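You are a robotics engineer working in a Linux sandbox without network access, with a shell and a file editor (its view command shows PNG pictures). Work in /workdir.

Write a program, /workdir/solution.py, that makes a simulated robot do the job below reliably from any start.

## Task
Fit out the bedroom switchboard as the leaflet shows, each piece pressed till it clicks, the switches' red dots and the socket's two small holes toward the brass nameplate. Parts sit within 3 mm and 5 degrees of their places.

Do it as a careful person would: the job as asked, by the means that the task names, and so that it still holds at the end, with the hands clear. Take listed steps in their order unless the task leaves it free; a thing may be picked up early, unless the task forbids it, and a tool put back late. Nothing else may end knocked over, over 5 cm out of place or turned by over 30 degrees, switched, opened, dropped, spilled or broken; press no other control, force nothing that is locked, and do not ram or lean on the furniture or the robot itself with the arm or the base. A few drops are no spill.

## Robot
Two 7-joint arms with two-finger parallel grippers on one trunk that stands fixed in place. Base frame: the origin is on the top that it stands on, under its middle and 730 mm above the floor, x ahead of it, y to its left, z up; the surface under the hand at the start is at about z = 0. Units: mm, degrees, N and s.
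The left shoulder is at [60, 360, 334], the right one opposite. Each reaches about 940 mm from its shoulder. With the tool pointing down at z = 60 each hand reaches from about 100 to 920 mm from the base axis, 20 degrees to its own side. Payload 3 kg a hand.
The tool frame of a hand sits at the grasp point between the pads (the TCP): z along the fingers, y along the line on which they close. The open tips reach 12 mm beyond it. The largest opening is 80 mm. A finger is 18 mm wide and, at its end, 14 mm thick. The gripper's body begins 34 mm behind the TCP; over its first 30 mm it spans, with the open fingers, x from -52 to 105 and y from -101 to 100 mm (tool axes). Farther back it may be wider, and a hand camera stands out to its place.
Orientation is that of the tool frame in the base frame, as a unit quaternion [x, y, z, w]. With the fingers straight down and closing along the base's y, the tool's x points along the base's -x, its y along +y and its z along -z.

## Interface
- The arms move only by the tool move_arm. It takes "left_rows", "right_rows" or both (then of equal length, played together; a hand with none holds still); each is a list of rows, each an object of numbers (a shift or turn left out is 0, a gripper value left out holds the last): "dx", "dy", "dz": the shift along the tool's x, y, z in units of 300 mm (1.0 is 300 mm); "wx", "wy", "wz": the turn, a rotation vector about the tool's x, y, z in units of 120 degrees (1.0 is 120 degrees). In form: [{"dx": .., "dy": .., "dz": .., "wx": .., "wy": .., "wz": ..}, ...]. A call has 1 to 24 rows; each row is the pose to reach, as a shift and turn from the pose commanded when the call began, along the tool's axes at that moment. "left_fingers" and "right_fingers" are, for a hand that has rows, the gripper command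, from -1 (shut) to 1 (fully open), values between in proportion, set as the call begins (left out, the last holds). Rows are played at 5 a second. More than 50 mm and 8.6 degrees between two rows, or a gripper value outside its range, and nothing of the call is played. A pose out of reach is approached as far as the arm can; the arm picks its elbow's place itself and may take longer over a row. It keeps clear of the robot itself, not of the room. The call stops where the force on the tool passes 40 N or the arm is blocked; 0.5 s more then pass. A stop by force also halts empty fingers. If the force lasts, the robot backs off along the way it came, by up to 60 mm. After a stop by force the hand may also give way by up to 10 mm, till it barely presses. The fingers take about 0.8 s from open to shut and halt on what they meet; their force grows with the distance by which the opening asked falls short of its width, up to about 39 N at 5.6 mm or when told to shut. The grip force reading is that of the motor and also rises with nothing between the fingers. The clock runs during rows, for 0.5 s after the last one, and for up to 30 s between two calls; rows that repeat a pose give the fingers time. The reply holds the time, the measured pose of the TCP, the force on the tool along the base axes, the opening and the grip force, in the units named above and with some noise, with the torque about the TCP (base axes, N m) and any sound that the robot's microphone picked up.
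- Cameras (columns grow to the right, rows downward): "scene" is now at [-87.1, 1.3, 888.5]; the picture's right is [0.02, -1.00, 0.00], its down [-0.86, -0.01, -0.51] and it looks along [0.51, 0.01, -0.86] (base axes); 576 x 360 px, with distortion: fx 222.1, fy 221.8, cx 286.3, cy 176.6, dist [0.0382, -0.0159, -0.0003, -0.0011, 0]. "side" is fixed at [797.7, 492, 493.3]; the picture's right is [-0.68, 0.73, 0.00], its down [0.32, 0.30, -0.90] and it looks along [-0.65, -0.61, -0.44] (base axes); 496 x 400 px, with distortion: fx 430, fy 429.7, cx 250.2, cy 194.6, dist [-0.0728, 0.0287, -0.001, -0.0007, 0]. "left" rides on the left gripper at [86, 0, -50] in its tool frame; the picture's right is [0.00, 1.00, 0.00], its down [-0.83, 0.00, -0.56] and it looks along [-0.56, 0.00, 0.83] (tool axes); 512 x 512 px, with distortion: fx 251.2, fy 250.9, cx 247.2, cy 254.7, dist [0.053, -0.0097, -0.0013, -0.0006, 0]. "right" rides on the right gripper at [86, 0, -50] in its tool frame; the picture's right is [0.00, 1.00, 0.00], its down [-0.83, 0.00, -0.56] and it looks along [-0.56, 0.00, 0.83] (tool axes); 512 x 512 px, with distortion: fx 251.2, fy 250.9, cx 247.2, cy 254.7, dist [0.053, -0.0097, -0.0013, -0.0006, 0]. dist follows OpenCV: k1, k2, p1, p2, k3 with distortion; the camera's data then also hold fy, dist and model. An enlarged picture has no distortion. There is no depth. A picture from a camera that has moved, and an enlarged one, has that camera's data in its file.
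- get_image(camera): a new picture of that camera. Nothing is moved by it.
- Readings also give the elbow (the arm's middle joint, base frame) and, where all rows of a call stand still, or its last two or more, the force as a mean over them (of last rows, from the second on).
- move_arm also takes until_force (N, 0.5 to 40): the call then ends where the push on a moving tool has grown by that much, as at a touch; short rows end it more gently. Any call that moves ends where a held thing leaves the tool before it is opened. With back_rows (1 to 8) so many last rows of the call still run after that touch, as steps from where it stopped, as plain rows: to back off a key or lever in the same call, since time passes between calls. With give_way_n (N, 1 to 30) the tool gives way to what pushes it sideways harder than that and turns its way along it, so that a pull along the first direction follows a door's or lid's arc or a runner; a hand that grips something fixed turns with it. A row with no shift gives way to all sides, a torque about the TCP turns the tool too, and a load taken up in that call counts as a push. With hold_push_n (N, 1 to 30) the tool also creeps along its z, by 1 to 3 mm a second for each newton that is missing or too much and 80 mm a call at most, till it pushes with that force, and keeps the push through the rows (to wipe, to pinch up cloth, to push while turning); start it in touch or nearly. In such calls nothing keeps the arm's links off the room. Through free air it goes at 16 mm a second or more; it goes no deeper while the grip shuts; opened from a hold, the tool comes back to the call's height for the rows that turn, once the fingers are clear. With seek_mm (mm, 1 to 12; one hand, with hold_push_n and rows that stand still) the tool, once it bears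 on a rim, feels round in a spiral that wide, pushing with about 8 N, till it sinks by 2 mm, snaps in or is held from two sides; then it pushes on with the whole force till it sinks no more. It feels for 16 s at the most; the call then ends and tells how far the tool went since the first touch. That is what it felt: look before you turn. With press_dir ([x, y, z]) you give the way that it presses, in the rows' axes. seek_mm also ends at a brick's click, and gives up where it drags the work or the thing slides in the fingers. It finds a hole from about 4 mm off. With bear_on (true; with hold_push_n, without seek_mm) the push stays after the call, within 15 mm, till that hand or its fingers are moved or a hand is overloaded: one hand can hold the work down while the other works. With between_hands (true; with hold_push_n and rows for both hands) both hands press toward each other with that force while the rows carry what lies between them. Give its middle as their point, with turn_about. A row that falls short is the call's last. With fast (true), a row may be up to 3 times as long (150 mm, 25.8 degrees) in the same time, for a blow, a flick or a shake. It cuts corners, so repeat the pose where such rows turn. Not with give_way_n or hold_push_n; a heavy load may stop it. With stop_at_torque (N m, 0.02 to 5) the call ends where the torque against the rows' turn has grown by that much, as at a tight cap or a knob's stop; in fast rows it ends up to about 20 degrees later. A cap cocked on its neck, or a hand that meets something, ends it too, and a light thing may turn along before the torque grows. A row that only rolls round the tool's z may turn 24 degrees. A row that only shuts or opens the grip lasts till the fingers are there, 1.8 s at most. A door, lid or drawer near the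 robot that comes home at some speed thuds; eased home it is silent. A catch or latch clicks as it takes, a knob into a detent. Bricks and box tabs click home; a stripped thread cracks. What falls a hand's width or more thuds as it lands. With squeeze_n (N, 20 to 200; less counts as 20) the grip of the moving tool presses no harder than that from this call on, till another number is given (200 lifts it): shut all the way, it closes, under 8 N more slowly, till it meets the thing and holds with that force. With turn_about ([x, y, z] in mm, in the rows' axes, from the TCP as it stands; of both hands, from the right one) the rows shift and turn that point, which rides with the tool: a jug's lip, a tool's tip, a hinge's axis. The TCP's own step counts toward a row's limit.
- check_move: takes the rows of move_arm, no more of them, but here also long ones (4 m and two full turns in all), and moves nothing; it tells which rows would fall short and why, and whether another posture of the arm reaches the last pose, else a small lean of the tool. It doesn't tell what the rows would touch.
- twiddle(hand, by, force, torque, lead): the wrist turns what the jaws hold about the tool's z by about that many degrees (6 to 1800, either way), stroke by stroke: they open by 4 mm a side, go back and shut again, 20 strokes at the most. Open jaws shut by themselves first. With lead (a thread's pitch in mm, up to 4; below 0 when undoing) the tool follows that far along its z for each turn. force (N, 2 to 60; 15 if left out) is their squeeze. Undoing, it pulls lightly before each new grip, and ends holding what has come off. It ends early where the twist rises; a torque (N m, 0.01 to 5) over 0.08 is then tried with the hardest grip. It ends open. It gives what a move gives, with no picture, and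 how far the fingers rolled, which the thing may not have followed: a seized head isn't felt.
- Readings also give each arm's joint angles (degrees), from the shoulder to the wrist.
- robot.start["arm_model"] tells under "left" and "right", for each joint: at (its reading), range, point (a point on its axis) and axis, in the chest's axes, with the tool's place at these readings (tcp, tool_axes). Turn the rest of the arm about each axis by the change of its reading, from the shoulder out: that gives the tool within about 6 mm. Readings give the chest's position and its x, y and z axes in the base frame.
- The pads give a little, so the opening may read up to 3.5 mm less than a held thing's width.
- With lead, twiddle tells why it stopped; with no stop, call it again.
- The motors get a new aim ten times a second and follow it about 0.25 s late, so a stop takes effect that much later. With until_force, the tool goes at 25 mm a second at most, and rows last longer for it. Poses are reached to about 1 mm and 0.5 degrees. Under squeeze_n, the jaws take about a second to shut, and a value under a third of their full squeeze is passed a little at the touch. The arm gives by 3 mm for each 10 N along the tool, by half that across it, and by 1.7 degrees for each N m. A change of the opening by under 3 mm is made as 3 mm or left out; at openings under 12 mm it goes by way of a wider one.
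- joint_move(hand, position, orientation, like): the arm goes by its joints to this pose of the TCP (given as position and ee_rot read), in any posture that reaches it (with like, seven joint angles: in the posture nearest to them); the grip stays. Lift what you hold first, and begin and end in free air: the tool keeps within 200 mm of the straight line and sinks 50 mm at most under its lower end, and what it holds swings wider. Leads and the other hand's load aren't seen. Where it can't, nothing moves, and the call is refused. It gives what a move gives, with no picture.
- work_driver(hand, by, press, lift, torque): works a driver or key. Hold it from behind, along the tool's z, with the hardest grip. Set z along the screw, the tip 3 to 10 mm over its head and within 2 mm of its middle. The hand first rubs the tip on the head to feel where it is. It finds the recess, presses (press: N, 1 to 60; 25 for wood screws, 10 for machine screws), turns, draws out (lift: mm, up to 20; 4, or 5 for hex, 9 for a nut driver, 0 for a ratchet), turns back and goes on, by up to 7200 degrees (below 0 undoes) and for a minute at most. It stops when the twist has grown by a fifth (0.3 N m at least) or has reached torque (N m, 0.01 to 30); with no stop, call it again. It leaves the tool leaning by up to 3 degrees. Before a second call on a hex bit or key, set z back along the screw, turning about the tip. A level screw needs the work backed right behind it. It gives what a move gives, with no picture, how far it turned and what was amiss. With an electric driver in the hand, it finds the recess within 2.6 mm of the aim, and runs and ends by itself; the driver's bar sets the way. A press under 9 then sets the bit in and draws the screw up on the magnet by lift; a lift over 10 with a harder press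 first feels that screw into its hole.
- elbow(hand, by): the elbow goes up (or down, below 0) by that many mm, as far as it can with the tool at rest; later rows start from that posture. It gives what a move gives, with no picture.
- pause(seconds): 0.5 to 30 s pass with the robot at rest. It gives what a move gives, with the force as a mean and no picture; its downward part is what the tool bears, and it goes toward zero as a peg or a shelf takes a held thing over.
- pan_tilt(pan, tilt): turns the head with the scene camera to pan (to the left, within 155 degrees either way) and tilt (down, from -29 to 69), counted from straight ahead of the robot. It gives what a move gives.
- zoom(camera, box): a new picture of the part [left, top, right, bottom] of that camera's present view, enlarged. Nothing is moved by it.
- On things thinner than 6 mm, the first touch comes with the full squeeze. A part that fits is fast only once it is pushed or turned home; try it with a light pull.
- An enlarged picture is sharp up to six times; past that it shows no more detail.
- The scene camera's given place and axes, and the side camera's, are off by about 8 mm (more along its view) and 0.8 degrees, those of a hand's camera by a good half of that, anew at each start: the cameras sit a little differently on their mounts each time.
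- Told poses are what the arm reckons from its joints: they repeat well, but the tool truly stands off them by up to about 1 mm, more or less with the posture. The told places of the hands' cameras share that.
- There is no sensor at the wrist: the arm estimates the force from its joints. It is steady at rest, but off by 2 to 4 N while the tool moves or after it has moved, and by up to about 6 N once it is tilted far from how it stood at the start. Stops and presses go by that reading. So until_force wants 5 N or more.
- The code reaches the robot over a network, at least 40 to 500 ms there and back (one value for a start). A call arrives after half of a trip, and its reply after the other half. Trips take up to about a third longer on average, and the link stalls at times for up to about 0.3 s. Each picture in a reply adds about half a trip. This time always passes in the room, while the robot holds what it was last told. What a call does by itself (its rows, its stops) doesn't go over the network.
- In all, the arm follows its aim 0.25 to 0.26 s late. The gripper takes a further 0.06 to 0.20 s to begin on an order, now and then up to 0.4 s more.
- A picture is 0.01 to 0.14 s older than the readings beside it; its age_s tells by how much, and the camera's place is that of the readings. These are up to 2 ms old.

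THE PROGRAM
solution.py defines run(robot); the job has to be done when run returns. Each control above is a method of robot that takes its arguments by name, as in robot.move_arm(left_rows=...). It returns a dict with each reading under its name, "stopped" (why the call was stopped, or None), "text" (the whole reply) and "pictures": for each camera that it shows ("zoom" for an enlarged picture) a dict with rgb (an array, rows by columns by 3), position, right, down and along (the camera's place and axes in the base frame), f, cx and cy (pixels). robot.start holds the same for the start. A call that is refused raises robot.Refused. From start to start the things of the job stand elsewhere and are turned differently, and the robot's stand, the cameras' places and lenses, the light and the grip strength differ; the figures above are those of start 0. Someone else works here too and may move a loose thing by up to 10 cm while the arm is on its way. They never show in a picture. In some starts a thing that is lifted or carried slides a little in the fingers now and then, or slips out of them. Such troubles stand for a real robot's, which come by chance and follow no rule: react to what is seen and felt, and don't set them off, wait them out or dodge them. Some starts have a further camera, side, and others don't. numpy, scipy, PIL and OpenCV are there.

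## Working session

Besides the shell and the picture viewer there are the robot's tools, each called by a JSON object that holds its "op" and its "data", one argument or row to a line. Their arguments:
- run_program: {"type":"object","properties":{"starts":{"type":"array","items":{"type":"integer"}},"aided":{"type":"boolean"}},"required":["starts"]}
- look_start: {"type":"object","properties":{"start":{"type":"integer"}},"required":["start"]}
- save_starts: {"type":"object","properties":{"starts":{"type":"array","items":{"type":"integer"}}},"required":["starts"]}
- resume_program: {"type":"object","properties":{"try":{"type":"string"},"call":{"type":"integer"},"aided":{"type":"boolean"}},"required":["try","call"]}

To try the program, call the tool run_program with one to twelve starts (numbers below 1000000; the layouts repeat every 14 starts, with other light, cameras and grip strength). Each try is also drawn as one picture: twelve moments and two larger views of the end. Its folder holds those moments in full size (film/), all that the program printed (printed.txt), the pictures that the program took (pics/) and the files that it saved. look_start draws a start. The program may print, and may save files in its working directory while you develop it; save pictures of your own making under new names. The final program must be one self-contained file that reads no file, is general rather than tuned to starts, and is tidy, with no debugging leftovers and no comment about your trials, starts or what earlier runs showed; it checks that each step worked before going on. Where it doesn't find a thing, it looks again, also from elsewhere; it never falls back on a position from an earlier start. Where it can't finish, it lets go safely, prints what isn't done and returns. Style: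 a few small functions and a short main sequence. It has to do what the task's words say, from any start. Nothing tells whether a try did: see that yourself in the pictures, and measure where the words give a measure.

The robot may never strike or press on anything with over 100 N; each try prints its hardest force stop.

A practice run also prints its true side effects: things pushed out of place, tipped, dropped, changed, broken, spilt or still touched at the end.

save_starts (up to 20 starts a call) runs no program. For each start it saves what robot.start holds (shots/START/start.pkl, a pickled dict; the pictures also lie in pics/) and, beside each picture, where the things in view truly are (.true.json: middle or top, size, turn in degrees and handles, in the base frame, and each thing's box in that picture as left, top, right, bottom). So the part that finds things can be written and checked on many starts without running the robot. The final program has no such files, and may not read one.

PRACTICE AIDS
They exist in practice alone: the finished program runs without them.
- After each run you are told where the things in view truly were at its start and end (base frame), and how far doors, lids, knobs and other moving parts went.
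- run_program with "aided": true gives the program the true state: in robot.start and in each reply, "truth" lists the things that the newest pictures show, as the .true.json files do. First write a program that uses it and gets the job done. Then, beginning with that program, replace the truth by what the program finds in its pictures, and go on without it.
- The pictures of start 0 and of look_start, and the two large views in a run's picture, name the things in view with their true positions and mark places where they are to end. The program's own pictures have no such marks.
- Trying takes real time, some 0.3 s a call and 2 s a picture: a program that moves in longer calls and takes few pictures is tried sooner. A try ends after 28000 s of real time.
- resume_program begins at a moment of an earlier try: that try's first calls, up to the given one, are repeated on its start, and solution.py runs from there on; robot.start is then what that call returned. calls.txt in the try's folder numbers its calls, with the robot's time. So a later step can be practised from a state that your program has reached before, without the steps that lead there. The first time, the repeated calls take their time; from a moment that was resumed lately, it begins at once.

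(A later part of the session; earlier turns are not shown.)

```bash
cd /workdir; cat src/c_vision.py
```

```text
# ---------------------------------------------------------------- seeing

def camera_pose(picture):
    axes = np.c_[picture["right"], picture["down"], picture["along"]]
    return rigid(Rotation.from_matrix(axes), picture["position"])


def tone(rgb):
    return np.sqrt(np.float32(rgb) / 255)


class View:
    """An undistorted picture, its camera, and the solids in the way (base frame)."""

    def __init__(self, picture, mount, hand):
        self.image = cv2.GaussianBlur(tone(picture["rgb"]), (0, 0), 1.0)
        self.f, self.centre = picture["f"], np.array([picture["cx"], picture["cy"]])
        self.told = camera_pose(picture)
        self.camera = self.told @ mount
        self.hand, self.blockers = hand, list(hand)

    def past(self, blockers, points):
        """The view with those of these blockers that may hide any of the points."""
        view, pixels = copy(self), self.pixels(points)
        low, high = pixels.min(0) - self.f / 10, pixels.max(0) + self.f / 10
        spans = {shape: self.pixels(shape.points) for shape in blockers if shape.planes is not None}
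        view.blockers = [shape for shape, span in spans.items() if all(span.min(0) < high) and all(span.max(0) > low)]
        return view

    def pixels(self, points, camera=None):
        seen = apply(inv(self.camera if camera is None else camera), points)
        return self.f * seen[..., :2] / np.maximum(seen[..., 2:], 5) + self.centre

    def on_level(self, pixel, z):
        ray = self.camera[:3, :3] @ np.r_[(pixel - self.centre) / self.f, 1]
        return self.camera[:3, 3] + ray * (z - self.camera[2, 3]) / ray[2]

    def sample(self, pixels):
        return cv2.remap(self.image, np.float32(pixels), None, cv2.INTER_LINEAR, borderMode=cv2.BORDER_REPLICATE)

    def inside(self, pixels):
        return ((pixels > 6) & (pixels < np.array(self.image.shape[1::-1]) - 7)).all(-1)

    def shows(self, points):
        """Which of the points are in the picture and behind none of the blockers?"""
        seen = self.inside(self.pixels(points))
        for shape in self.blockers:
            if shape.planes is not None:
                seen[seen] = ~hidden(points[seen], self.camera[:3, 3], shape.planes)
        return seen


def hidden(points, eye, planes):
    """Which of the points lie behind the convex solid, seen from the eye?"""
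    ends = points + unit(eye - points)
    a = planes[:, :3] @ eye + planes[:, 3] - 0.25
    b = ends @ planes[:, :3].T + planes[:, 3] - 0.25
    t = a / np.where(a == b, 1e-9, a - b)
    return np.where(a >= b, t, 0).max(1).clip(0) < np.where(a < b, t, 1).min(1).clip(max=1)


def rim(view, shape, T):
    """Evenly spaced points (thing's frame) on a shape's outline, with their outward normals."""
    ahead = apply(inv(view.camera) @ T, shape.points)[:, 2] - 15
    if ahead.max() < 5:
        return np.zeros((0, 3)), np.zeros((0, 2))
    a, b = np.nonzero((ahead[:, None] > 0) & (ahead < 0))
    t = (ahead[a] / (ahead[a] - ahead[b]))[:, None]
    points = np.vstack([shape.points[ahead > 0], shape.points[a] * (1 - t) + shape.points[b] * t])
    corners, depth = view.pixels(apply(T, points)), apply(inv(view.camera) @ T, points)[:, 2]
    a = cv2.convexHull(np.float32(corners), returnPoints=False)[:, 0]
    b = np.roll(a, -1)
    side = corners[b] - corners[a]
    length = norm(side, axis=1) + 1e-9
    run = np.r_[0, np.cumsum(length)]
    number = int(np.clip(run[-1] / 7, 16, 1500))
    along = (np.arange(number) + 0.5) * run[-1] / number
    k = np.searchsorted(run, along) - 1
    t = (along - run[k]) / length[k]
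    t = (t * depth[a[k]] / (t * depth[a[k]] + (1 - t) * depth[b[k]]))[:, None]
    return points[a[k]] * (1 - t) + points[b[k]] * t, side[k, ::-1] * (1, -1) / length[k, None]


def outline(view, shapes, T):
    """The visible outline: points (thing's frame), normals in the picture, and whose they are."""
    rims = [(*rim(view, shape, T), k) for k, shape in enumerate(shapes) if shape.weight]
    points, normals = (np.vstack([r[i] for r in rims]) for i in (0, 1))
    owner = np.concatenate([np.full(len(r[0]), r[2]) for r in rims])
    seen, eye = view.shows(apply(T, points)), (inv(T) @ view.camera)[:3, 3]
    for k, shape in enumerate(shapes):
        if shape.planes is not None:
            test = seen & (owner != k)
            seen[test] = ~hidden(points[test], eye, shape.planes)
    return points[seen], normals[seen], owner[seen]


@dataclass
class Match:
    """Points of an outline and the picture's edges next to them."""
    points: np.ndarray
    normals: np.ndarray
    owner: np.ndarray
    edges: np.ndarray
    weight: np.ndarray
    scale: float            # pixels per mm

    def gaps(self, view, T, camera=None):
        return ((view.pixels(apply(T, self.points), camera) - self.edges) * self.normals).sum(1) / self.scale


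def match(view, shapes, T, reach):
    """Find the best edge within `reach` mm across each point of the outline."""
    points, normals, owner = outline(view, shapes, T)
    if len(points) < 12:
        raise Setback("too little of the thing is in view")
    pixels = view.pixels(apply(T, points))
    scale = view.f / np.median(apply(inv(view.camera) @ T, points)[:, 2])
    span = max(3, int(reach * scale))
    steps = np.arange(-span - 2, span + 3)
    lines = pixels[:, None] + steps[:, None] * normals[:, None]
    profile = sum(view.sample(lines + k * normals[:, None, ::-1] * (1, -1)) for k in (-2, 0, 2)) / 3
    slope = profile[:, 2:] - profile[:, :-2]
    strength = norm(slope, axis=2)
    strength[np.array([s.shade for s in shapes])[owner, None] * slope.sum(2) > 0] *= 0.2
    before, at, after = strength[:, :-2], strength[:, 1:-1], strength[:, 2:]
    merit = (at >= np.maximum(np.maximum(before, after), 0.02)) * at / (at + 0.06)
    best = np.arange(len(points)), (merit * np.exp(-(steps[2:-2] / span) ** 2)).argmax(1)
    shift = (before - after)[best] / (2 * (before - 2 * at + after)[best] - 1e-9)
    edges = pixels + (steps[2:-2][best[1]] + shift.clip(-0.5, 0.5))[:, None] * normals
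    weight = merit[best] * np.array([s.weight for s in shapes])[owner]
    return Match(points, normals, owner, edges, weight, scale)


def tint_gap(seen, colour):
    """How far a good part of the seen tones is from a paint's hue, allowing for shadow and glare."""
    paints = tone((colour + np.outer((-0.12, 0, 0.15, 0.3, 0.5), np.subtract(255, colour))).clip(0))
    return np.quantile(norm(unit(seen)[:, None] - unit(paints), axis=2).min(1), 0.35)


def support(view, shapes, T):
    """From 0 to 1: how well the picture bears out the thing, each of its marks included."""
    m = match(view, shapes, T, 1.5)
    good = (m.weight > 0) & (abs(m.gaps(view, T)) < max(0.5, 1.2 / m.scale))
    inner = view.sample((m.edges - max(2, 1.3 * m.scale) * m.normals)[None])[0]
    scores = [good.mean()]
    for k, shape in enumerate(shapes):
        own = m.owner == k
        if shape.mark and own.sum() >= 8:
            scores += [good[own].mean() + 1.2 - shape.weight, 1.6 - 5 * tint_gap(inner[own], shape.colour)]
    return min(scores)


def exposed(view, shapes, T):
    """Is the thing within the picture, its marks mostly behind nothing else?"""
    marks = cloud([shape for shape in shapes if shape.mark], T)
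    return view.inside(view.pixels(cloud(shapes, T))).mean() > 0.9 and view.shows(marks).mean() > 0.6


def refine(view, shapes, guess, slack, axes, start):
    """Shift and turn the guess, by about `slack` along and about `axes`, till its outline meets the edges."""
    def moved(x):
        return axes @ twist(x * slack) @ inv(axes) @ guess

    x = start / slack
    for reach in np.geomspace(np.clip(slack[:3].max(), 1.5, 4), 0.8, 6):
        m = match(view, shapes, moved(x), reach)
        gaps = m.gaps(view, moved(x))
        rates = np.array([m.gaps(view, moved(x + nudge)) - gaps for nudge in 0.01 * np.eye(6)]) / 0.01
        step = np.zeros(6)
        for tolerance in reach / np.array([1, 2, 3, 4]):
            weight = m.weight ** 2 / (1 + ((gaps + step @ rates) / tolerance) ** 2)
            weight *= (1500 * m.scale / view.f) ** 2 / (weight.sum() + 1e-9)
            step = -np.linalg.solve(rates * weight @ rates.T + np.eye(6), rates * weight @ gaps + x)
        x = x + step
    return moved(x)


def surest(fits):
    return max(fits, key=lambda found: found[1])


def fit(view, shapes, guess, slack, axes=None):
    """The best supported pose near the guess, and its support."""
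    view, slack = view.past(view.blockers, cloud(shapes, guess)), np.array(slack, float)
    axes = pose(*apply(guess, cloud(shapes).mean(0))) if axes is None else axes
    ladders = [5 * np.arange(-(size // 5), size // 5 + 1) for size in slack]
    best = guess, 0.0
    for start in sorted(product(*ladders), key=lambda start: norm(start / slack))[:49]:
        try:
            T = refine(view, shapes, guess, slack, axes, np.array(start))
            best = surest([best, (T, support(view, shapes, T))])
        except Setback:
            continue
        if best[1] > 0.88:
            break
    return best


def best_fit(view, shapes, guesses, variants, slack):
    """The best of the fits from several guesses, each in several variants; the first where they are as good."""
    best = None, -1
    for guess, variant in product(guesses, variants):
        found = fit(view, shapes, guess @ variant, slack)
        best = found if found[1] > best[1] + 0.03 else best
        if best[1] > 0.93:
            break
    return best


def traits(image):
    """Mostly hue, which shadows leave alone, and a little brightness."""
    length = norm(image, axis=2, keepdims=True) + 0.05
    return np.float32(np.dstack([image / length, 0.2 * length]))


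def sketch(view, shapes, T, middle, ground, shrink):
    """The thing as it would look round that pixel on a rim of ground, and the mask of what is drawn."""
    corners = [(view.pixels(apply(T, shape.points)) - middle) / shrink for shape in shapes]
    half = abs(np.vstack(corners)).max(0).astype(int) + 4
    size = 2 * half + 1
    paint, mask = np.full((*3 * size[::-1], 3), ground, np.uint8), np.zeros(size[::-1], np.uint8)
    eye = (inv(T) @ view.camera)[2, 3]
    for k in np.argsort([-abs(shape.points[:, 2].mean() - eye) for shape in shapes], kind="stable"):
        heights = apply(T, shapes[k].points)[:, 2]
        spots, top = np.int32(3 * (corners[k] + half + 0.5)), heights >= heights.max() - 6
        cv2.fillConvexPoly(mask, cv2.convexHull(spots // 3), 1)
        cv2.fillConvexPoly(paint, cv2.convexHull(spots), np.multiply(shapes[k].colour, 0.55))
        cv2.fillConvexPoly(paint, cv2.convexHull(spots[top]), shapes[k].colour)
    paint = cv2.GaussianBlur(cv2.resize(tone(paint), size, interpolation=cv2.INTER_AREA), (0, 0), 0.6)
    return traits(paint), np.float32(cv2.dilate(mask, np.ones((5, 5), np.uint8)))


def sightings(view, shapes, rest, ground, number, span):
    """The likeliest poses, with their scores, of a thing that lies as `rest` somewhere in the view."""
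    points = cloud(shapes, rest)
    middle = points.min(0) + np.ptp(points, axis=0) * (0.5, 0.5, 0.85)
    shrink, step = (4, 4) if np.ptp(points) > 150 else (max(2, round(view.f / 250)), 15)
    image = traits(cv2.resize(view.image, None, fx=1 / shrink, fy=1 / shrink, interpolation=cv2.INTER_AREA))
    pad, tile = 150, int(0.52 * view.f / shrink)
    scores, yaws = np.full(image.shape[:2], -1.0), np.zeros(image.shape[:2])
    image = cv2.copyMakeBorder(image, pad, pad, pad, pad, cv2.BORDER_REPLICATE)

    def placed(pixel, yaw):
        return pose(*view.on_level(pixel, middle[2]), yaw) @ pose(*-middle) @ rest

    for row, column, yaw in product(range(0, len(scores), tile), range(0, len(scores.T), tile), range(0, span, step)):
        best = scores[row:row + tile, column:column + tile]
        pixel = shrink * (np.array([column, row]) + np.array(best.shape[::-1]) / 2)
        paint, mask = sketch(view, shapes, placed(pixel, yaw), pixel, ground, shrink)
        top, left = np.array([row, column]) + pad - np.array(mask.shape) // 2
        crop = image[top:top + len(mask) + len(best) - 1, left:left + len(mask.T) + len(best.T) - 1]
        score = np.nan_to_num(cv2.matchTemplate(crop, paint, cv2.TM_CCOEFF_NORMED, mask=mask), posinf=0, neginf=0)
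        yaws[row:row + tile, column:column + tile][score > best] = yaw
        np.maximum(best, score, out=best)
    found = []
    for _ in range(number):
        row, column = np.unravel_index(scores.argmax(), scores.shape)
        found.append((scores[row, column], placed(shrink * np.array([column + 0.5, row + 0.5]) - 0.5, yaws[row, column])))
        cv2.circle(scores, (int(column), int(row)), 9, -1, -1)
    return found
```

```bash
cd /workdir; cat src/d_arm.py src/e_plan.py
```

```text
# ---------------------------------------------------------------- the arms

TRAVEL = 135                            # height of the grasp point on its way across the table
CAMERA = (86, 0, -50)                   # a hand camera's place in the tool's frame
PLAIN = [0, -20, 0, 145, 0, 55, 0]      # joint angles of an arm that holds its hand straight ahead


def hand_shapes(opening):
    tips = [block(18, 14, -11, 12, y=side * (opening / 2 + 7.5)) for side in (-1, 1)]
    roots = [np.vstack([block(19, 11, -11, -11, y=side * (opening / 2 + 9)),
                        block(22, 22, -45, -45, y=side * (opening / 2 + 20))]) for side in (-1, 1)]
    return [Shape(points, BLACK) for points in tips + roots + [block(64, 200, -100, -36.5)]]


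class Arm:
    def __init__(self, robot, side):
        self.robot, self.side, self.sign = robot, side, 1 if side == "left" else -1
        start = robot.start
        self.shoulder = np.add(start["chest position"], start["arm_model"][side]["point"][0])
        self.offset = np.eye(4)                             # from the told tool pose to where the camera puts it
        self.read(start)
        self.aim = self.at                                  # the pose last commanded
        self.lens = start["pictures"][side]
        self.eye = inv(self.at) @ camera_pose(self.lens)    # the camera in the tool's frame
        self.eye[:3, 3] = CAMERA
        self.mount = np.eye(4)                              # how the camera truly sits, from that
        self.fingers = 1.0                                  # the gripper command
        self.refused = []                                   # poses that turned out to be beyond it
        self.stopped = None                                 # why its last move was stopped
        self.parked = self.clicked = self.calibrated = False

    def read(self, reply):
        self.at = self.offset @ rigid(Rotation.from_quat(reply[self.side + "_ee_rot"]), reply[self.side + "_position"])
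        self.opening = reply[self.side + "_width"]
        self.force = np.array(reply[self.side + "_contact_force"])
        self.joints = np.array(reply[self.side + "_joint angles"])

    def rows(self, poses):
        steps = np.array([untwist(inv(self.aim) @ T) for T in poses])
        for before, turn in zip(steps[:, 3:], steps[1:, 3:]):
            if norm(turn - before) > 180:       # it goes on past half a turn
                turn -= 360 * unit(turn)
        steps /= np.repeat([300, 120], 3)
        return {self.side + "_rows": [dict(zip(("dx", "dy", "dz", "wx", "wy", "wz"), s.tolist())) for s in steps]}

    def play(self, poses, opening=None, **options):
        """Pass through these poses; True if nothing stopped the hand."""
        if opening is not None:
            self.fingers = float(np.clip(opening / 40 - 1, -1, 1))
        self.parked = False
        for leg in (poses[k:k + 24] for k in range(0, len(poses), 24)):
            reply = self.robot.move_arm(**self.rows(leg), **{self.side + "_fingers": self.fingers}, **options)
            self.read(reply)
            self.stopped, heard = reply["stopped"], str(reply.get("heard"))
            self.clicked = (self.clicked or "snap" in heard or "click" in heard) and "pop" not in heard
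            if self.stopped or "out of reach" in reply["text"] and not near(self.at, leg[-1], 3, 1.5):
                self.aim = self.at
                return False
            self.aim = leg[-1]
        return True

    def glide(self, poses, opening=None, **options):
        """The same with nothing to push against, so that the next move makes up for the arm's sag."""
        free = self.play(poses, opening, **options)
        self.aim = pose(*(self.at - self.aim)[:3, 3]) @ self.aim
        return free

    def swing(self, T):
        """The hand's heading from its arm's direction, within what the wrist can turn, and that direction."""
        out = T[:2, 3] - self.shoulder[:2]
        bearing = np.degrees(np.arctan2(out[1], out[0]))
        low = -226 if self.sign > 0 else -134
        return (heading(T) - bearing - low) % 360 + low, bearing

    def wrist(self, T):
        """The arm's level direction, and how far out along it and how far above the shoulder the wrist is."""
        flange = T[:3, 3] - 207 * T[:3, 2] - self.shoulder
        out = unit(flange * (1, 1, 0))
        wrist = flange - 88 * unit(out - (out @ T[:3, 2]) * T[:3, 2])
        return out, wrist @ out, wrist[2]

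    def reaches(self, T):
        """Is the pose within reach, short of where the fingers point along the forearm?"""
        out, far, high = self.wrist(T)
        outward = np.degrees(np.arcsin(T[:3, 2] @ out))
        return (far > 222 and np.hypot(far, high) < 690 and outward < max(2, 0.13 * (far - 330))
                and -190 < self.sign * self.swing(T)[0] < 100 and not any(near(T, R, 40, 10) for R in self.refused))

    def cramp(self, T):
        """By how much the arm is too folded, or its wrist too straight, to press without shaking."""
        out, far, _ = self.wrist(T)
        return max(0, 325 - far + 16 * max(0, np.degrees(np.arcsin(T[:3, 2] @ out))))

    def path(self, A, B, step=40):
        """Poses from A to B that keep the wrist off the shoulder and within its turn."""
        turn = sum(self.swing(B)) - sum(self.swing(A))
        rest = untwist(inv(A) @ pose(yaw=-turn) @ B)[3:]
        room = min(self.wrist(A)[1], self.wrist(B)[1], 230)

        def on_way(t):
            T = pose(yaw=t * turn) @ A @ twist(np.r_[0, 0, 0, t * rest])
            T[:3, 3] = (1 - t) * A[:3, 3] + t * B[:3, 3]
            out, far, _ = self.wrist(T)
            return pose(*out * max(0, room - far)) @ T

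        times = np.linspace(0, 1, 60)
        poses = [on_way(t) for t in times]
        gaps = [untwist(inv(P) @ Q) for P, Q in zip(poses, poses[1:])]
        run = np.cumsum([0] + [max(norm(g[:3]) / step, norm(g[3:]) / 7) for g in gaps])
        marks = np.linspace(0, run[-1], int(run[-1]) + 2)[1:-1]
        return [on_way(t) for t in np.interp(marks, run, times)] + [B]

    def upright(self, T):
        """The hand swung to point straight down: about the grasp point where there is room, else about the wrist."""
        U = hand_pose(*T[:3, 3], heading(T))
        roomy = self.reaches(U) and not self.cramp(U) and norm(U[:2, 3] - self.shoulder[:2] * (1, -1)) > 230
        return U if roomy else pose(*-207 * T[:2, 2]) @ U

    def way(self, A, B):
        """Up from A, across with the fingers straight down (far out, above the leaflet), and down to B."""
        up, over = at_least(A, TRAVEL), at_least(B, TRAVEL)
        ends = self.upright(up), self.upright(over)
        height = min(TRAVEL + 1.5 * (max(T[0, 3] for T in ends) - 440), 320)
        stops = [A, up, *(at_least(T, height) for T in ends), over, B]
        return sum((self.path(P, Q) for P, Q in zip(stops, stops[1:]) if not near(P, Q, 1, 1)), []) + [B]

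    def manages(self, T):
        """Ask the robot whether the hand can travel to that pose; one that it can't is noted."""
        way = self.way(self.aim, T)
        poses = [way[k] for k in np.linspace(0, len(way) - 1, min(len(way), 24), dtype=int)]
        if "fall short" in self.robot.check_move(**self.rows(poses))["text"]:
            self.refused.append(T)
            return False
        return True

    def travel(self, T, opening=None):
        if not self.glide(self.way(self.aim, T), opening) or not near(self.at, T, 12, 3):
            raise Setback(f"the {self.side} hand did not arrive ({self.stopped or 'out of reach'})")

    def feel(self, T, force=8, step=5):
        """Go straight to T, gently; False if the hand met something on the way."""
        return self.glide(self.path(self.aim, T, step) + [T], until_force=force)

    def settle(self, T):
        """Bring the hand to a pose close by, as exactly as it goes."""
        self.glide(self.path(self.aim, T, 4) + [T] * 2)
        for _ in range(4):
            if not near(self.at, T, 0.6, 0.3):
                self.glide([self.aim @ twist(untwist(inv(self.at) @ T) / 2)] * 2)

    def seek(self):
        """Feel round in a small spiral for the hole below."""
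        self.glide([self.aim] * 2, hold_push_n=8, seek_mm=3, press_dir=(-self.aim[2, :3]).tolist())

    def straighten(self, anyway=False):
        """An arm that has got twisted goes up, and by its joints into a plain posture."""
        if anyway or abs(self.joints[[2, 4]]).max() > 60:
            self.play(self.path(self.aim, raised(self.aim, 380 - self.aim[2, 3])))
            ahead = [self.shoulder[0] + 360, self.shoulder[1], 400]
            with suppress(self.robot.Refused):
                self.read(self.robot.joint_move(hand=self.side, position=ahead, orientation=[0, 1, 0, 0], like=PLAIN))
            self.aim = self.at

    def park(self):
        """Out to the side, away from the work."""
        if not self.parked:
            T = hand_pose(self.shoulder[0] + 200, self.shoulder[1] + self.sign * 330, 260, self.sign * 30)
            self.straighten()
            try:
                self.travel(T)
            except Setback:
                self.straighten(anyway=True)
                self.travel(T)
            self.parked = True

    def grip(self, opening):
        """Open the fingers that wide, or shut them on something."""
        if not any(self.play([self.aim] * 5, opening) and self.opening > opening - 3 for _ in range(3)):
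            raise Setback(f"the {self.side} fingers are hindered")

    def look(self, points=None, margin=8):
        """A picture enlarged on these points (base frame), or all that the camera sees."""
        size = np.array(self.lens["rgb"].shape[1::-1])
        low, high = np.zeros(2), size
        if points is not None:
            seen = apply(inv(self.at @ self.eye @ self.mount), points)
            pixels = self.lens["f"] * seen[:, :2] / seen[:, 2:].clip(20) + (self.lens["cx"], self.lens["cy"])
            pad = margin * self.lens["f"] / max(np.median(seen[:, 2]), 20)
            low, high = (pixels.min(0) - pad).clip(0, size), (pixels.max(0) + pad).clip(0, size)
        side = min(max(*(high - low), 86), *size)
        corner = ((low + high - side) / 2).clip(0, size - side)
        reply = self.robot.zoom(camera=self.side, box=np.r_[corner, corner + side].tolist())
        picture = reply["pictures"]["zoom"]
        shift = pose(*picture["position"] - apply(self.at, CAMERA))
        self.offset, self.at, self.aim = shift @ self.offset, shift @ self.at, shift @ self.aim
        return View(picture, self.mount, [s.moved(self.at) for s in hand_shapes(self.opening)])


# ---------------------------------------------------------------- planning

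CELL = 2            # the table is mapped in square cells, rows along y and columns along x
PLAN = np.dstack(np.meshgrid(np.arange(-100, 800, CELL), np.arange(-800, 800, CELL)))


def cells(points):
    return np.int32(np.round((points[:, :2] - PLAN[0, 0]) / CELL)).clip(0, np.array(PLAN.shape[1::-1]) - 1)


def under(heights, points):
    return heights[tuple(cells(points).T[::-1])]


def from_above(view):
    """The red, green and blue tones of the map's cells, zero where the view doesn't show them."""
    image = view.image.copy()
    for shape in view.blockers:
        corners = cv2.convexHull(np.int32(view.pixels(shape.points)))
        cv2.polylines(cv2.fillConvexPoly(image, corners, 0), [corners], True, 0, 21 if shape in view.hand else 5)
    pixels = view.pixels(np.dstack([PLAN, np.full(PLAN.shape[:2], 8)]))
    return cv2.remap(image, np.float32(pixels), None, cv2.INTER_NEAREST).transpose(2, 0, 1)


def leaflet_edge(red, green, blue):
    """For each row of the map, the x from which on the white leaflet covers the table."""
    white = (blue > 0.86 * red) & (green < 1.05 * red) & (PLAN[..., 0] > 420)
    paper = cv2.drawContours(np.zeros(red.shape, np.uint8), blobs(white, 3, 3000), -1, 1, -1)
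    return median_filter(np.where(paper, PLAN[..., 0], 2000).min(1), 71)[:, None]


def ground_seen(view):
    """Heights of the trays (green, 8 mm thick) and of the leaflet (leaning back from its foot) in a view."""
    red, green, blue = from_above(view)
    heights, edge = np.zeros(red.shape, np.float32), leaflet_edge(red, green, blue)
    for blob in blobs(green > 1.12 * red, 5, 3000):
        cv2.fillConvexPoly(heights, cv2.convexHull(blob), 8)
    leaflet = (PLAN[..., 0] >= edge) & (edge < np.sort(edge, 0)[35] + 45)
    return np.float32(np.where(leaflet, 10 + 1.5 * (PLAN[..., 0] - edge), heights))


def strays(view, ground):
    """The outlines (base frame) of colourless patches on the table and trays that no known thing accounts for."""
    red, green, blue = from_above(view)
    hue = (green - red) / (green + red + 0.02)
    table = (abs(PLAN - (370, 0)) < (290, 560)).all(2) & (norm(abs(PLAN) - (40, 360), axis=2) > 100)
    table &= (red > 0) & (ground <= 8) & (PLAN[..., 0] < leaflet_edge(red, green, blue) - 4)
    plain = abs(hue - np.median(hue[table & (hue < -0.03)]) - 0.09) < 0.045     # halfway from the wood to the mats
    found = blobs(plain & table, 5, 150)
    return [np.c_[PLAN[0, 0] + CELL * blob[:, 0], np.full(len(blob), 8)] for blob in found]


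def blobs(mask, thinnest, least):
    mask = cv2.morphologyEx(np.uint8(mask), cv2.MORPH_CLOSE, np.ones((3, 3)))
    mask = cv2.morphologyEx(mask, cv2.MORPH_OPEN, np.ones((thinnest, thinnest)))
    outlines = cv2.findContours(mask, cv2.RETR_EXTERNAL, cv2.CHAIN_APPROX_SIMPLE)[0]
    return [blob for blob in outlines if cv2.contourArea(blob) * CELL ** 2 > least]


def relief(heights, shapes):
    """The map of heights with these shapes on it."""
    for shape in shapes:
        patch = np.zeros_like(heights)
        cv2.fillConvexPoly(patch, cv2.convexHull(cells(shape.points)), shape.points[:, 2].max())
        heights = np.maximum(heights, patch)
    return cv2.dilate(heights, np.ones((3, 3)))


def lattice(*spans, pitch=5):
    return np.array(list(product(*(np.linspace(a, b, int((b - a) / pitch) + 2) for a, b in spans))))


FINGER = np.vstack([lattice((-9, 9), (0, 14), (-11, 12)), lattice((-11, 11), (4, 26), (-34, -11))])
BODY = np.vstack([lattice((-32, 32), (-101, 101), (-34, -34)), lattice((-32, 32), (-101, 101), (-100, -40), pitch=12),
                  lattice((-52, 105), (-22, 22), (-34, -34)), lattice((-52, 105), (-22, 22), (-75, -40), pitch=12),
                  lattice((-55, 55), (-55, 55), (-260, -110), pitch=25)])

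# How a piece is held: its grip's middle, how low the finger tips may be at the seat, the width for each heading.
WIDE, NARROW = {0: 45, 90: 45, 180: 45, 270: 45}, {0: 45, 90: 22.3, 180: 45, 270: 22.3}
HANDLES = {"socket": (26, 22, WIDE), "regulator": (26, 22, WIDE), "indicator": (26, 22, NARROW),
           "bell": (26, 22, NARROW), "switch": (26, 22, NARROW), "frame": (4.5, 1.8, {0: 60, 180: 60}),
           "knob": (8, 2.5, dict.fromkeys(range(0, 360, 30), 29.7)),
           "light": (26, 24, {0: 24.2, 90: 36.2, 180: 24.2, 270: 36.2})}
# The cost of holding a piece off its middle, toward the camera: that is how an end of the frame comes into view.
SHIFTS = {"frame": {28: 0, 50: 2, 0: 4}, "socket": {0: 0, 12: 3, -12: 3}, "regulator": {0: 0, 12: 3, -12: 3}}
LEANS = {"switch": 15, "knob": 30, "light": 45}     # how far the hand may lean as it seats a piece (else 22.5)
UPRIGHT = "knob", "light"                           # for these a good view counts more than a roomy arm
SPARE = 14                                          # how much wider than a piece the fingers open


@dataclass(eq=False)
class Grip:
    arm: Arm
    tool: np.ndarray        # the tool's pose in the piece's frame
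    width: float
    cost: float
    seating: float = None   # the further cost of seating the piece with it; None where that can't be
    rough: bool = False     # the piece turns as the fingers shut, so it can only be shifted


@dataclass(eq=False)
class Place:
    pose: np.ndarray
    cost: float = 0
    is_seat: bool = False


def grips(kind, arms):
    (height, floor, widths), shifts = HANDLES[kind], SHIFTS.get(kind, {0: 0})
    found = []
    for arm, yaw, lean, shift in product(arms, widths, np.arange(-180, 180, 7.5), shifts):
        frame = pose(yaw=yaw) @ hand_pose(-shift, 0, height, 0, lean)
        cost = shifts[shift] + (widths[yaw] < 25) * (9 if kind == "light" else 1)
        for back in (4, 9, 13):
            found.append(Grip(arm, frame @ pose(z=-back), widths[yaw], cost + 0.2 * (back - 4)))
        if abs(lean) < 56:
            back = 12 + (floor - height + 9 * abs(np.sin(np.radians(lean)))) / np.cos(np.radians(lean))
            seating = (lean / 15) ** 2 if abs(lean) <= LEANS.get(kind, 22.5) else None
            found.append(Grip(arm, frame @ pose(z=-back), widths[yaw], cost + 0.3, seating))
    return found


def rough_grips(kind, T, arms):
    """Grips from any side on a piece that lies at T; those that squeeze its face or pass over its edge come last."""
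    found = []
    for yaw, roll, dz in product(np.arange(0, 360, 7.5), (0, -10, 10), (4, 10)):
        hand = hand_pose(*apply(T, middle(kind)), heading(T) + yaw)
        tool = inv(T) @ raised(hand, dz) @ twist([0, 0, 0, roll, 0, 0])
        _, across, deep = cloud(SHAPES[kind], inv(tool)).T
        width, tool = np.ptp(across), tool @ pose(y=(across.min() + across.max()) / 2)
        missed = max(deep[np.argmax(side * across - 0.1 * deep)] for side in (-1, 1)) > 11
        cost = 50 + (width + abs(roll) + dz) / 4 + 30 * tool[2, 1] ** 2 + 4 * missed
        if width + SPARE < 80:
            found += [Grip(arm, tool @ pose(pitch=lean), width, cost, rough=True)
                      for arm, lean in product(arms, range(-54, 55, 18))]
    return found


def workable(grip, place, shapes, heights, arms):
    """Can the hand hold the piece at that place and open there, touching nothing else?"""
    tool = place.pose @ grip.tool
    if not grip.arm.reaches(tool):
        return False
    finger = FINGER + (0, (grip.width + SPARE) / 2, 0)
    fingers, body = apply(tool, np.vstack([finger, finger * (1, -1, 1)])), apply(tool, BODY)
    if (fingers[:, 2] < under(heights, fingers) + 1).any() or (body[:, 2] < under(heights, body) + 5).any():
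        return False
    for arm in arms:
        if norm(body[:, :2] - arm.shoulder[:2], axis=1).min() < (92 if arm is grip.arm else 125):
            return False
    own = apply(inv(place.pose), body)
    return not any((own @ s.planes[:, :3].T + s.planes[:, 3] < 2).all(1).any() for s in shapes if s.planes is not None)


def route(kind, start, goals, stopovers, choices, heights, arms):
    """The cheapest chain of place, grip, place, ... from the start to a goal, and its cost."""
    order, reached = count(), set()
    queue = [(0, next(order), [Place(start)])]
    while queue and goals:
        cost, _, chain = heappop(queue)
        last = chain[-1]
        pair = chain[-2:] if isinstance(last, Place) else chain[:-3:-1]
        if last in reached or len(chain) > 1 and not workable(*pair, SHAPES[kind], heights, arms):
            continue
        reached.add(last)
        if last in goals:
            return cost, chain
        for step in choices if isinstance(last, Place) else goals + stopovers:
            grip, place = (step, last) if isinstance(last, Place) else (last, step)
            steep = -place.pose[2, :3] @ grip.tool[:3, 2]
            level = abs(place.pose[2, :3] @ grip.tool[:3, 1]) < (0.2 if len(chain) > 1 else 0.4)
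            if step not in reached and level and steep > 0.53 and not (place.is_seat and grip.seating is None):
                extra = step.cost + 10 * (1 - steep)
                if place.is_seat:
                    extra += grip.seating + (kind not in UPRIGHT) * grip.arm.cramp(place.pose @ grip.tool) / 3
                heappush(queue, (cost + extra, next(order), chain + [step]))
    return np.inf, None
```

```bash
cd /workdir; cat src/f_job.py
```

```text
# ---------------------------------------------------------------- the job

# From where the table is looked over: the two trays first.
LOOKOUTS = ((370, 290), (380, -360), (370, -30), (300, 120), (300, -180), (420, 480), (420, -520))
LEANING = (4, 4, 4, 15, 15, 4)          # the slack for fitting a piece that may lean on something


@dataclass(eq=False)
class Piece:
    kind: str
    pose: np.ndarray

    def stands(self):
        return tilt(self.pose) < 6

    def distance(self, other):
        return norm(apply(self.pose, middle(self.kind)) - apply(other.pose, middle(other.kind)))


@dataclass
class Load:
    """What a hand holds."""
    kind: str
    grip: Grip
    pose: np.ndarray        # the piece in the tool's frame
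    origin: np.ndarray      # where it last lay, or is being put down

    def tool_for(self, T):
        return T @ inv(self.pose)

    def where(self):
        return self.grip.arm.at @ self.pose

    def above(self, T):
        return (self.where() - T)[2, 3]


class Job:
    def __init__(self, robot):
        self.arms = [Arm(robot, "left"), Arm(robot, "right")]
        self.grips = {kind: grips(kind, self.arms) for kind in SHAPES}
        self.ground = np.zeros(PLAN.shape[:2], np.float32)
        self.board = None       # the switchboard's pose
        self.loose = []         # the pieces that have been found and not yet fitted
        self.done = 0           # how many of STEPS are done
        self.silent = 0         # how often the next piece looked home after a full push without a click
        self.load = None        # what a hand holds
        self.surveys = 0        # how often the table has been looked over
        self.sure = False       # whether things lie as they were last seen

    def use(self, arm):
        for other in self.arms:
            if other is not arm:
                other.park()
        arm.straighten()
        return arm

    def scene(self, without=None):
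        """The shapes of the board and of the loose pieces, in the base frame."""
        things = [(SHAPES[piece.kind], piece.pose) for piece in self.loose if piece is not without]
        return [shape.moved(T) for shapes, T in things + [(board_shapes(self.done), self.board)] for shape in shapes]

    # ------------------------------------------------------------ finding things

    def lookout(self, x, y):
        """A wide view from above, each survey from a little elsewhere."""
        arm, aside = self.use(self.arms[int(y < -100)]), (-1, 0, 1)[self.surveys % 3]
        arm.travel(hand_pose(x, y + 45 * aside, 250, 15 * aside, 20), 80)
        return arm, arm.look()

    def look(self, arm, points, margin, without=None):
        """A close view, in which the things already found hide what lies behind them."""
        view = arm.look(points, margin)
        view.blockers += self.scene(without)
        return view

    def find_board(self):
        shapes = board_shapes(self.done)
        for x, y in ((370, -30), (340, 110), (340, -170), (430, -30)):
            arm, view = self.lookout(x, y)
            slack, sure = (6, 6, 4, 1, 1, 2), 0
            if self.board is not None:
                T, sure = fit(view, shapes, self.board, slack)
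            if sure < 0.85:
                guesses = [T for _, T in sightings(view, shapes, pose(), WOOD, 3, 360)]
                T, sure = best_fit(view, shapes, guesses, turns(0, 180), slack)
                T, sure = best_fit(arm.look(cloud(shapes, T)), shapes, [T], turns(0, 180), slack)
            if sure > 0.7:
                self.board = pose(*T[:2, 3], 0, heading(T))
                return view
        raise Setback("the switchboard was not found")

    def calibrate(self, arm):
        """Work out how the hand's camera sits from views of the board with the hand turned."""
        shapes, seen = board_shapes(self.done), []

        def misfit(x):
            T = pose(x[6], x[7], 0, x[8])
            gaps = [m.weight * m.gaps(view, T, view.told @ twist(x[:6])) for view, m in seen]
            return np.concatenate(gaps + [0.1 * x[:3], 0.5 * x[3:6]])

        x = np.r_[np.zeros(6), self.board[:2, 3], heading(self.board)]
        self.use(arm)
        for ahead, z, yaw, lean in ((130, 200, 0, 20), (70, 160, 55, 0), (50, 150, 115, 0), (50, 150, 180, 0)):
            arm.travel(hand_pose(self.board[0, 3] + ahead, self.board[1, 3], z, -arm.sign * yaw, lean), 80)
            view = arm.look(cloud(shapes, self.board), 15)
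            T, sure = fit(view, shapes, self.board, (15, 15, 4, 1, 1, 2))
            if sure > 0.8:
                seen.append((view, match(view, shapes, T, 1)))
                x = least_squares(misfit, x, loss="soft_l1", f_scale=0.3).x
                arm.mount, self.board = twist(x[:6]), pose(x[6], x[7], 0, x[8])
        if len(seen) < 3 or np.median(abs(misfit(x))) > 0.25:
            arm.mount = np.eye(4)
            raise Setback(f"the {arm.side} camera could not be calibrated")
        arm.calibrated = True

    def missing(self, kind):
        return sum(k == kind for k, _ in STEPS[self.done:]) - sum(piece.kind == kind for piece in self.loose)

    def is_new(self, piece):
        known = self.loose + [Piece(kind, self.board @ seat) for kind, seat in STEPS[:self.done]]
        return all(piece.distance(other) > 18 for other in known if (other.kind == "frame") == (piece.kind == "frame"))

    def note(self, found, least=0.68):
        """Of these pieces, with how sure each is, keep the surest that are missing; upright ones are surer."""
        for sure, piece in sorted(found, key=lambda option: -option[0] - 0.05 * option[1].stands()):
            if sure > least and self.missing(piece.kind) and self.is_new(piece):
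                points = cloud(SHAPES[piece.kind], piece.pose)
                piece.pose = raised(piece.pose, max(0, min(under(self.ground, points).min(), 8) - points[:, 2].min()))
                self.loose.append(piece)

    def untried(self, view, kind, guesses):
        return [T for T in guesses if self.is_new(Piece(kind, T)) and exposed(view, SHAPES[kind], T)]

    def confirm(self, arm, view, kind, guesses, sway, floor=-12):
        """Look closely at the guesses that the view bears out best."""
        shapes, slack = SHAPES[kind], (3, 3, 2 + sway, sway, sway, 6)
        slides = sorted(range(-36, 37, 6), key=abs) if kind == "frame" else [0]
        fits = [best_fit(view, shapes, [T @ pose(x) for x in slides], ALIKE[kind], slack)
                for T in self.untried(view, kind, guesses)]
        found = []
        for T, sure in sorted(fits, key=lambda option: -option[1])[:self.missing(kind) + 3]:
            if sure > 0.45 and sum(surety > 0.85 for surety, _ in found) < self.missing(kind):
                close = self.look(arm, cloud(shapes, T), 12)
                T, sure = best_fit(close, shapes, [T], ALIKE[kind], slack)
                if sway > 1 and 0.35 < sure < 0.85:
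                    T, sure = surest([(T, sure), fit(close, shapes, T, LEANING)])
                if exposed(close, shapes, T) and cloud(shapes, T)[:, 2].min() > floor:
                    found.append((sure, Piece(kind, T)))
        self.note(found)

    def identify(self, arm, points, level, ground):
        """How each missing small piece would best fit what lies at these points, any way up."""
        view, found = self.look(arm, points, 25), []
        for kind in filter(self.missing, SMALL):
            shapes, lies = SHAPES[kind], [raised(rest, level) for rest in rests(kind)]
            seen = [option for lie in lies for option in sightings(view, shapes, lie, ground, 2, 360)]
            guesses = self.untried(view, kind, [T for _, T in sorted(seen, key=lambda option: -option[0])])
            fits = [best_fit(view, shapes, [T], ALIKE[kind], (4, 4, 4, 4, 4, 4)) for T in guesses[:5]]
            fits.sort(key=lambda option: -option[1])
            if fits and 0.35 < fits[0][1] < 0.85:
                fits += [fit(view, shapes, T, LEANING) for T, _ in fits[:2]]
            found += [(sure, Piece(kind, T)) for T, sure in fits if exposed(view, shapes, T)]
        return found

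    def search_standing(self, arm, view, earlier):
        """Look for the pieces where they stood before; the first time, as they are laid out on the trays."""
        for kind in filter(self.missing, SHAPES):
            guesses = [piece.pose for piece in earlier if piece.kind == kind and piece.stands()]
            if not earlier:
                lie = pose(z=8 + STAND.get(kind, 0))
                seen = sightings(view, SHAPES[kind], lie, MAT, self.missing(kind) + 3, 180)
                guesses = [T for score, T in seen if score > 0.35]
            self.confirm(arm, view, kind, guesses, 1)

    def search_strayed(self, arm, view):
        """Look for pieces that have been moved or have fallen."""
        for level, ground in ((14, MAT), (2, WOOD)):
            if self.missing("frame"):
                seen = sightings(view, SHAPES["frame"], pose(z=level), ground, 4, 180)
                self.confirm(arm, view, "frame", [T for _, T in seen], 4)
        known = None
        while known != len(self.loose) and any(map(self.missing, SMALL)):
            known, view.blockers, found = len(self.loose), view.hand + self.scene(), []
            for points in strays(view, self.ground):
                on_tray = under(self.ground, points).mean() > 4
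                found += self.identify(arm, points, *((8, MAT) if on_tray else (0, WOOD)))
            self.note(found)

    def search_board(self, arm, view):
        """Look for pieces that have come to lie in the next seat or elsewhere on the switchboard."""
        kind, seat = STEPS[self.done]
        if self.missing(kind):
            seats = [raised(self.board @ seat, dz) for dz in range(0, ENTRY.get(kind, 20) + 1, 5)]
            self.confirm(arm, view, kind, seats, 2, seat[2, 3] - 3)
        for (level, ground), x in product(((55, CREAM), (18, MAHOGANY)), (-90, 0, 90)):
            if any(map(self.missing, SMALL)):
                points = apply(self.board, block(70, 90, level, level + 20, x))
                self.note(self.identify(arm, points, level, ground), 0.8)

    def sweep(self, places, search, *more, least=0):
        """Search from these places in turn, while anything is missing."""
        for k, place in enumerate(places):
            if k < least or any(map(self.missing, SHAPES)):
                arm, view = self.lookout(*place)
                view.blockers += self.scene()
                self.ground = np.maximum(self.ground, ground_seen(view))
                search(arm, view, *more)

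    def survey(self):
        """Find the board and the pieces that are still to be fitted."""
        self.surveys += 1
        self.let_go()
        for arm in self.arms[::-1]:
            arm.refused.clear()
            if not arm.calibrated:
                self.find_board()
                self.calibrate(arm)
        self.ground = ground_seen(self.find_board())
        earlier, self.loose = self.loose, []
        self.sweep(LOOKOUTS[:3], self.search_standing, earlier, least=2)
        lost = [piece.pose[:2, 3] + (60, 0) for piece in earlier if self.is_new(piece)]
        nearest = sorted(LOOKOUTS, key=lambda place: min((norm(place - spot) for spot in lost), default=0))
        self.sweep(nearest, self.search_strayed)
        self.sweep([self.board[:2, 3] + (90, 0)], self.search_board)
        self.sure = True

    # ------------------------------------------------------------ choosing a move

    def spots(self, kind, lie, heights, cost):
        """Free, flat places in front of the board where a piece that lies so may be set down."""
        found, points = [], cloud(SHAPES[kind], lie)
        footprint = lattice(*zip(points.min(0)[:2] - 12, points.max(0)[:2] + 12), (0, 0))
        for x, y, turn in product((310, 345, 380), range(-240, 300, 60), (0, 90, 180, 270)):
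            T = pose(x, y, 0, heading(self.board) + turn)
            below = under(heights, apply(T, footprint))
            if np.ptp(below) == 0 and below[0] <= (8 if y > 0 else 0):      # the right tray has holders on it
                found.append(Place(raised(T, below[0]) @ lie, cost + abs(x - 345) / 70 + abs(y - self.board[1, 3]) / 200))
        return found

    def aims(self, piece, seats, heights):
        """Goals, stopovers and grips: to a seat, else more nearly upright, else into the open; without seats, away."""
        kind, exact = piece.kind, self.grips[piece.kind]
        lies = [rest @ turn for rest in rests(kind) for turn in turns(0, 180)]
        lie = max(lies, key=lambda T: T[2, :3] @ piece.pose[2, :3])
        spots = [] if kind == "light" and tilt(lie) == 0 else self.spots(kind, lie, heights, 7)
        if not seats:
            yield [spot for spot in spots if piece.distance(Piece(kind, spot.pose)) > 150], spots, exact
            return
        if tilt(lie) < 45 or kind == "light":
            yield seats, spots, exact
        lies = [grounded(kind, Rotation.from_euler(axis, sign * angle, degrees=True))
                for angle, axis, sign in product(np.arange(0, tilt(lie) - 50, 7.5), "xy", (1, -1))]
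        yield [spot for T in lies for spot in self.spots(kind, T, heights, 20 + tilt(T) / 2)], spots, exact
        as_it_lies = grounded(kind, Rotation.from_matrix((pose(yaw=-heading(piece.pose)) @ piece.pose)[:3, :3]))
        yield self.spots(kind, as_it_lies, heights, 7), [], rough_grips(kind, piece.pose, self.arms)

    def plan(self, piece, seats=None):
        """The cost and the first move of the best that can be done with a piece."""
        heights = relief(self.ground, self.scene(piece))
        for goals, stopovers, choices in self.aims(piece, seats, heights):
            cost, chain = route(piece.kind, piece.pose, goals, stopovers, choices, heights, self.arms)
            if chain:
                return cost, (piece, chain[1], chain[2])
        return np.inf, None

    def next_move(self):
        """The piece to take, the grip, and the place to bring it to."""
        kind, seat = STEPS[self.done]
        seats = [Place(self.board @ seat @ turn, 0, True) for turn in SAME[kind]]
        wanted = [piece for piece in self.loose if piece.kind == kind]
        wanted = [piece for piece in wanted if apply(piece.pose, middle(kind))[2] > 47] or wanted   # on the board
        if not wanted:
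            raise Setback(f"no {kind} was found")
        for piece in wanted:
            if norm((piece.pose - seats[0].pose)[:3, 3]) < 3:       # it is in, so it is pressed but never pulled
                seats = [Place(piece.pose, 0, True) for seat in seats if near(piece.pose, seat.pose, 3, 10)]
                if not seats:
                    raise Setback(f"the {kind} sits the wrong way round")
        _, move = min((self.plan(piece, seats) for piece in wanted), key=lambda option: option[0])
        gaps = {other: min(other.distance(piece) for piece in wanted) for other in self.loose}
        for neighbour in sorted(gaps, key=gaps.get):
            if move is None and 0 < gaps[neighbour] < 110:
                _, move = self.plan(neighbour)
        if move is None:
            raise Setback(f"no hand can get at the {kind}")
        return move

    def advance(self):
        """Make one move; a grip that fails is less likely to be chosen again."""
        piece, grip, place = self.next_move()
        try:
            if self.pick(piece, grip, place):
                (self.insert if place.is_seat else self.set_down)(place.pose)
        except Setback:
            for other in self.grips[piece.kind]:
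                other.cost += 1.5 * (other.arm is grip.arm and near(other.tool, grip.tool, 10, 20))
            raise

    # ------------------------------------------------------------ handling

    def pick(self, piece, grip, place):
        """Take the piece up; False if the move has to be planned anew, being out of reach or the piece elsewhere."""
        arm, shapes, planned = self.use(grip.arm), SHAPES[piece.kind], piece.pose
        arm.clicked, sway = False, 0.5 if tilt(planned) < 3 else 3
        if not arm.manages(planned @ grip.tool):
            return False
        arm.travel(raised(planned @ grip.tool, 65), grip.width + SPARE)
        if not arm.manages(place.pose @ grip.tool):
            return False
        for height, slack in ((65, (6, 6, 4, sway, sway, 4)), (7, (2, 2, 3, sway, sway, 2))):
            if height < 65 and not arm.feel(raised(piece.pose @ grip.tool, height)):
                raise Setback(f"the hand met something on its way down to the {piece.kind}")
            view = self.look(arm, cloud(shapes, piece.pose), 12, piece)
            piece.pose, sure = best_fit(view, shapes, [piece.pose], ALIKE[piece.kind], slack)
            if sure < 0.6:
                raise Setback(f"the {piece.kind} is not where it was")
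            if not near(piece.pose, planned, 15, 15) or abs(tilt(piece.pose) - tilt(planned)) > 2.5:
                return False
        if not arm.feel(piece.pose @ grip.tool):
            raise Setback(f"the hand met something beside the {piece.kind}")
        if not near(arm.at, piece.pose @ grip.tool, 1.2, 1):
            arm.settle(piece.pose @ grip.tool)
        held = inv(arm.at) @ piece.pose
        self.load = Load(piece.kind, grip, pose(y=-(held @ grip.tool)[1, 3]) @ held, piece.pose)
        self.loose.remove(piece)
        arm.refused.clear()
        arm.grip(0)
        self.check_load(self.look(arm, cloud(shapes, piece.pose), 10), (1, 1, 1, 1, 0.5, 2))
        return True

    def check_load(self, view, slack=(1, 0.3, 1, 0.3, 1, 0.3)):
        """See how the piece sits in the fingers now."""
        load, arm = self.load, self.load.grip.arm
        if arm.opening < 10 or abs(arm.opening + 1 - load.grip.width) > 4 and not load.grip.rough:
            raise Setback(f"the {load.kind} is not between the fingers")
        if load.grip.rough:
            return
        T, sure = fit(view, SHAPES[load.kind], load.where(), slack, arm.at)
        if sure < 0.8:
            slid, surer = fit(view, SHAPES[load.kind], load.where(), (10, 0.5, 10, 0.5, 10, 0.5), arm.at)
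            if surer > sure + 0.1 and near(slid, load.where(), 18, 18):
                T, sure = slid, surer
        if sure < 0.5:
            raise Setback(f"the {load.kind} does not sit in the fingers as it should")
        load.pose = inv(arm.at) @ T
        if not near(load.pose, inv(load.grip.tool), 8, 12):
            raise Setback(f"the {load.kind} has slid too far in the fingers")

    def check_board(self, view, seat, shapes, slack):
        """See where the switchboard is now, past these shapes; gives the seat's pose."""
        view = copy(view)
        view.blockers = view.hand + shapes
        T, sure = fit(view, board_shapes(self.done), self.board, slack, self.board @ seat)
        if sure < 0.6:
            raise Setback("the switchboard is not where it was")
        self.board = T
        return T @ seat

    def release(self):
        """Stop pushing first, or the hand would lunge as the fingers open; then let go and draw back."""
        load, arm = self.load, self.load.grip.arm
        arm.play([raised(arm.aim, max(0, (arm.at - arm.aim)[2, 3]))])
        arm.grip(min(max(arm.opening, load.grip.width) + SPARE, 80))
        self.load = None
        self.loose.append(Piece(load.kind, load.origin))
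        arm.glide(arm.path(arm.aim, raised(arm.aim, 45), 12))
        return self.loose[-1]

    def set_down(self, T):
        load, arm = self.load, self.load.grip.arm
        arm.travel(load.tool_for(raised(T, 45)))
        load.origin = T
        self.check_load(arm.look(cloud(SHAPES[load.kind], load.where()), 10))
        if arm.feel(load.tool_for(raised(T, 4))):
            arm.feel(load.tool_for(raised(T, -4)), 6, 1.5)
        self.release()
        self.sure = not load.grip.rough and any(abs(tilt(T) - tilt(rest)) < 1 for rest in rests(load.kind))

    def line_up(self, seat, slack):
        """One picture of the held piece and the board below it; gives the seat's pose."""
        load, held = self.load, SHAPES[self.load.kind]
        view = self.look(load.grip.arm, np.vstack([cloud(held, load.where()), cloud(held, self.board @ seat)]), 22)
        self.check_load(view)
        return self.check_board(view, seat, [shape.moved(load.where()) for shape in held], slack)

    def insert(self, T):
        load, arm = self.load, self.load.grip.arm
        seat, entry, caught = inv(self.board) @ T, ENTRY.get(load.kind, 20), CAUGHT.get(load.kind, 17)
        if near(load.where(), T, caught, 4):
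            return self.press(seat)
        arm.travel(load.tool_for(raised(T, 90 - T[2, 3])))
        T = self.line_up(seat, (5, 5, 2, 0.3, 0.3, 1.5))
        for _ in range(4):
            arm.glide(arm.path(arm.aim, load.tool_for(raised(T, max(entry + 5, load.above(T)))), 5))
            arm.feel(load.tool_for(raised(T, entry + 4)))
            T = self.line_up(seat, (2, 2, 1, 0.3, 0.3, 1))
            arm.settle(load.tool_for(raised(T, entry + 2)))
            for force in (10, 14):
                if not arm.clicked and load.above(T) > caught:
                    arm.feel(raised(arm.aim, 2.5 - load.above(T)), force, 2)
            if not arm.clicked and load.above(T) > caught and load.kind in ENTRY:
                arm.seek()
            if arm.clicked or load.above(T) < caught:
                return self.press(seat)
        raise Setback(f"the {load.kind} would not go in")

    def press(self, seat):
        """Push till the piece clicks, let go, and see that it sits."""
        load, arm, shapes = self.load, self.load.grip.arm, SHAPES[self.load.kind]
        T, free = self.board @ seat, True
        while free and not arm.clicked and (arm.aim @ load.pose)[2, 3] > T[2, 3] - 18:
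            free = arm.play([raised(arm.aim, -dz) for dz in (1, 2, 2)])
        if free and not arm.clicked and arm.force[2] < 10:
            raise Setback(f"the {load.kind} met no seat")
        load.origin = load.where()
        self.board = pose(*(load.origin - T)[:2, 3]) @ self.board       # it may have been dragged along
        T = self.board @ seat
        piece = self.release()
        view = self.look(arm, cloud(shapes, T), 25, piece)
        T = self.check_board(view, seat, [shape.moved(T) for shape in shapes], (10, 10, 1, 0.3, 0.3, 2))
        seen, sure = surest(fit(view, shapes, T, (1, 1, z, 1, 1, 1)) for z in (0.5, 3))
        proud = (seen - T)[2, 3]
        heard = arm.clicked and sure > 0.45 and (proud < 2.5 or sure < 0.75)
        self.silent += not free and sure > 0.6 and proud < 0.8          # it may have clicked before
        if not heard and self.silent < 2:
            raise Setback(f"the {load.kind} did not click home")
        self.loose.remove(piece)
        self.done, self.silent = self.done + 1, 0

    def let_go(self):
        """Put back whatever a hand still holds, or else down where it is, and take both hands aside."""
        load = self.load
        if load is not None:
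            arm = load.grip.arm
            if arm.opening > 5 and not near(load.where(), load.origin, 5, 5):
                with suppress(Setback):
                    arm.travel(load.tool_for(raised(load.origin, 25)))
                arm.feel(raised(arm.aim, 10 - arm.aim[2, 3]), 6, 2)
            self.release()
        for arm in self.arms:
            arm.park()


def carry_out_step(job, setbacks):
    """Fit the next piece, looking the table over anew after each setback; False if that can't be done."""
    step, surveys = job.done, job.surveys
    for _ in range(40):
        try:
            if not job.sure:
                job.survey()
            job.advance()
        except setbacks as setback:
            print(f"Setback: {setback}.")
            job.sure = False
        if job.done > step or job.surveys > surveys + 9:
            break
    return job.done > step


def run(robot):
    job, setbacks = Job(robot), (Setback, robot.Refused)
    for arm in job.arms:
        arm.play(arm.path(arm.aim, raised(arm.aim, 50)))
    for _ in STEPS:
        if not carry_out_step(job, setbacks):
            break
    with suppress(*setbacks):
        job.let_go()
    left = [kind for kind, _ in STEPS[job.done:]]
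    print(f"Not fitted: {', '.join(left)}." if left else "The switchboard is fitted out.")
```

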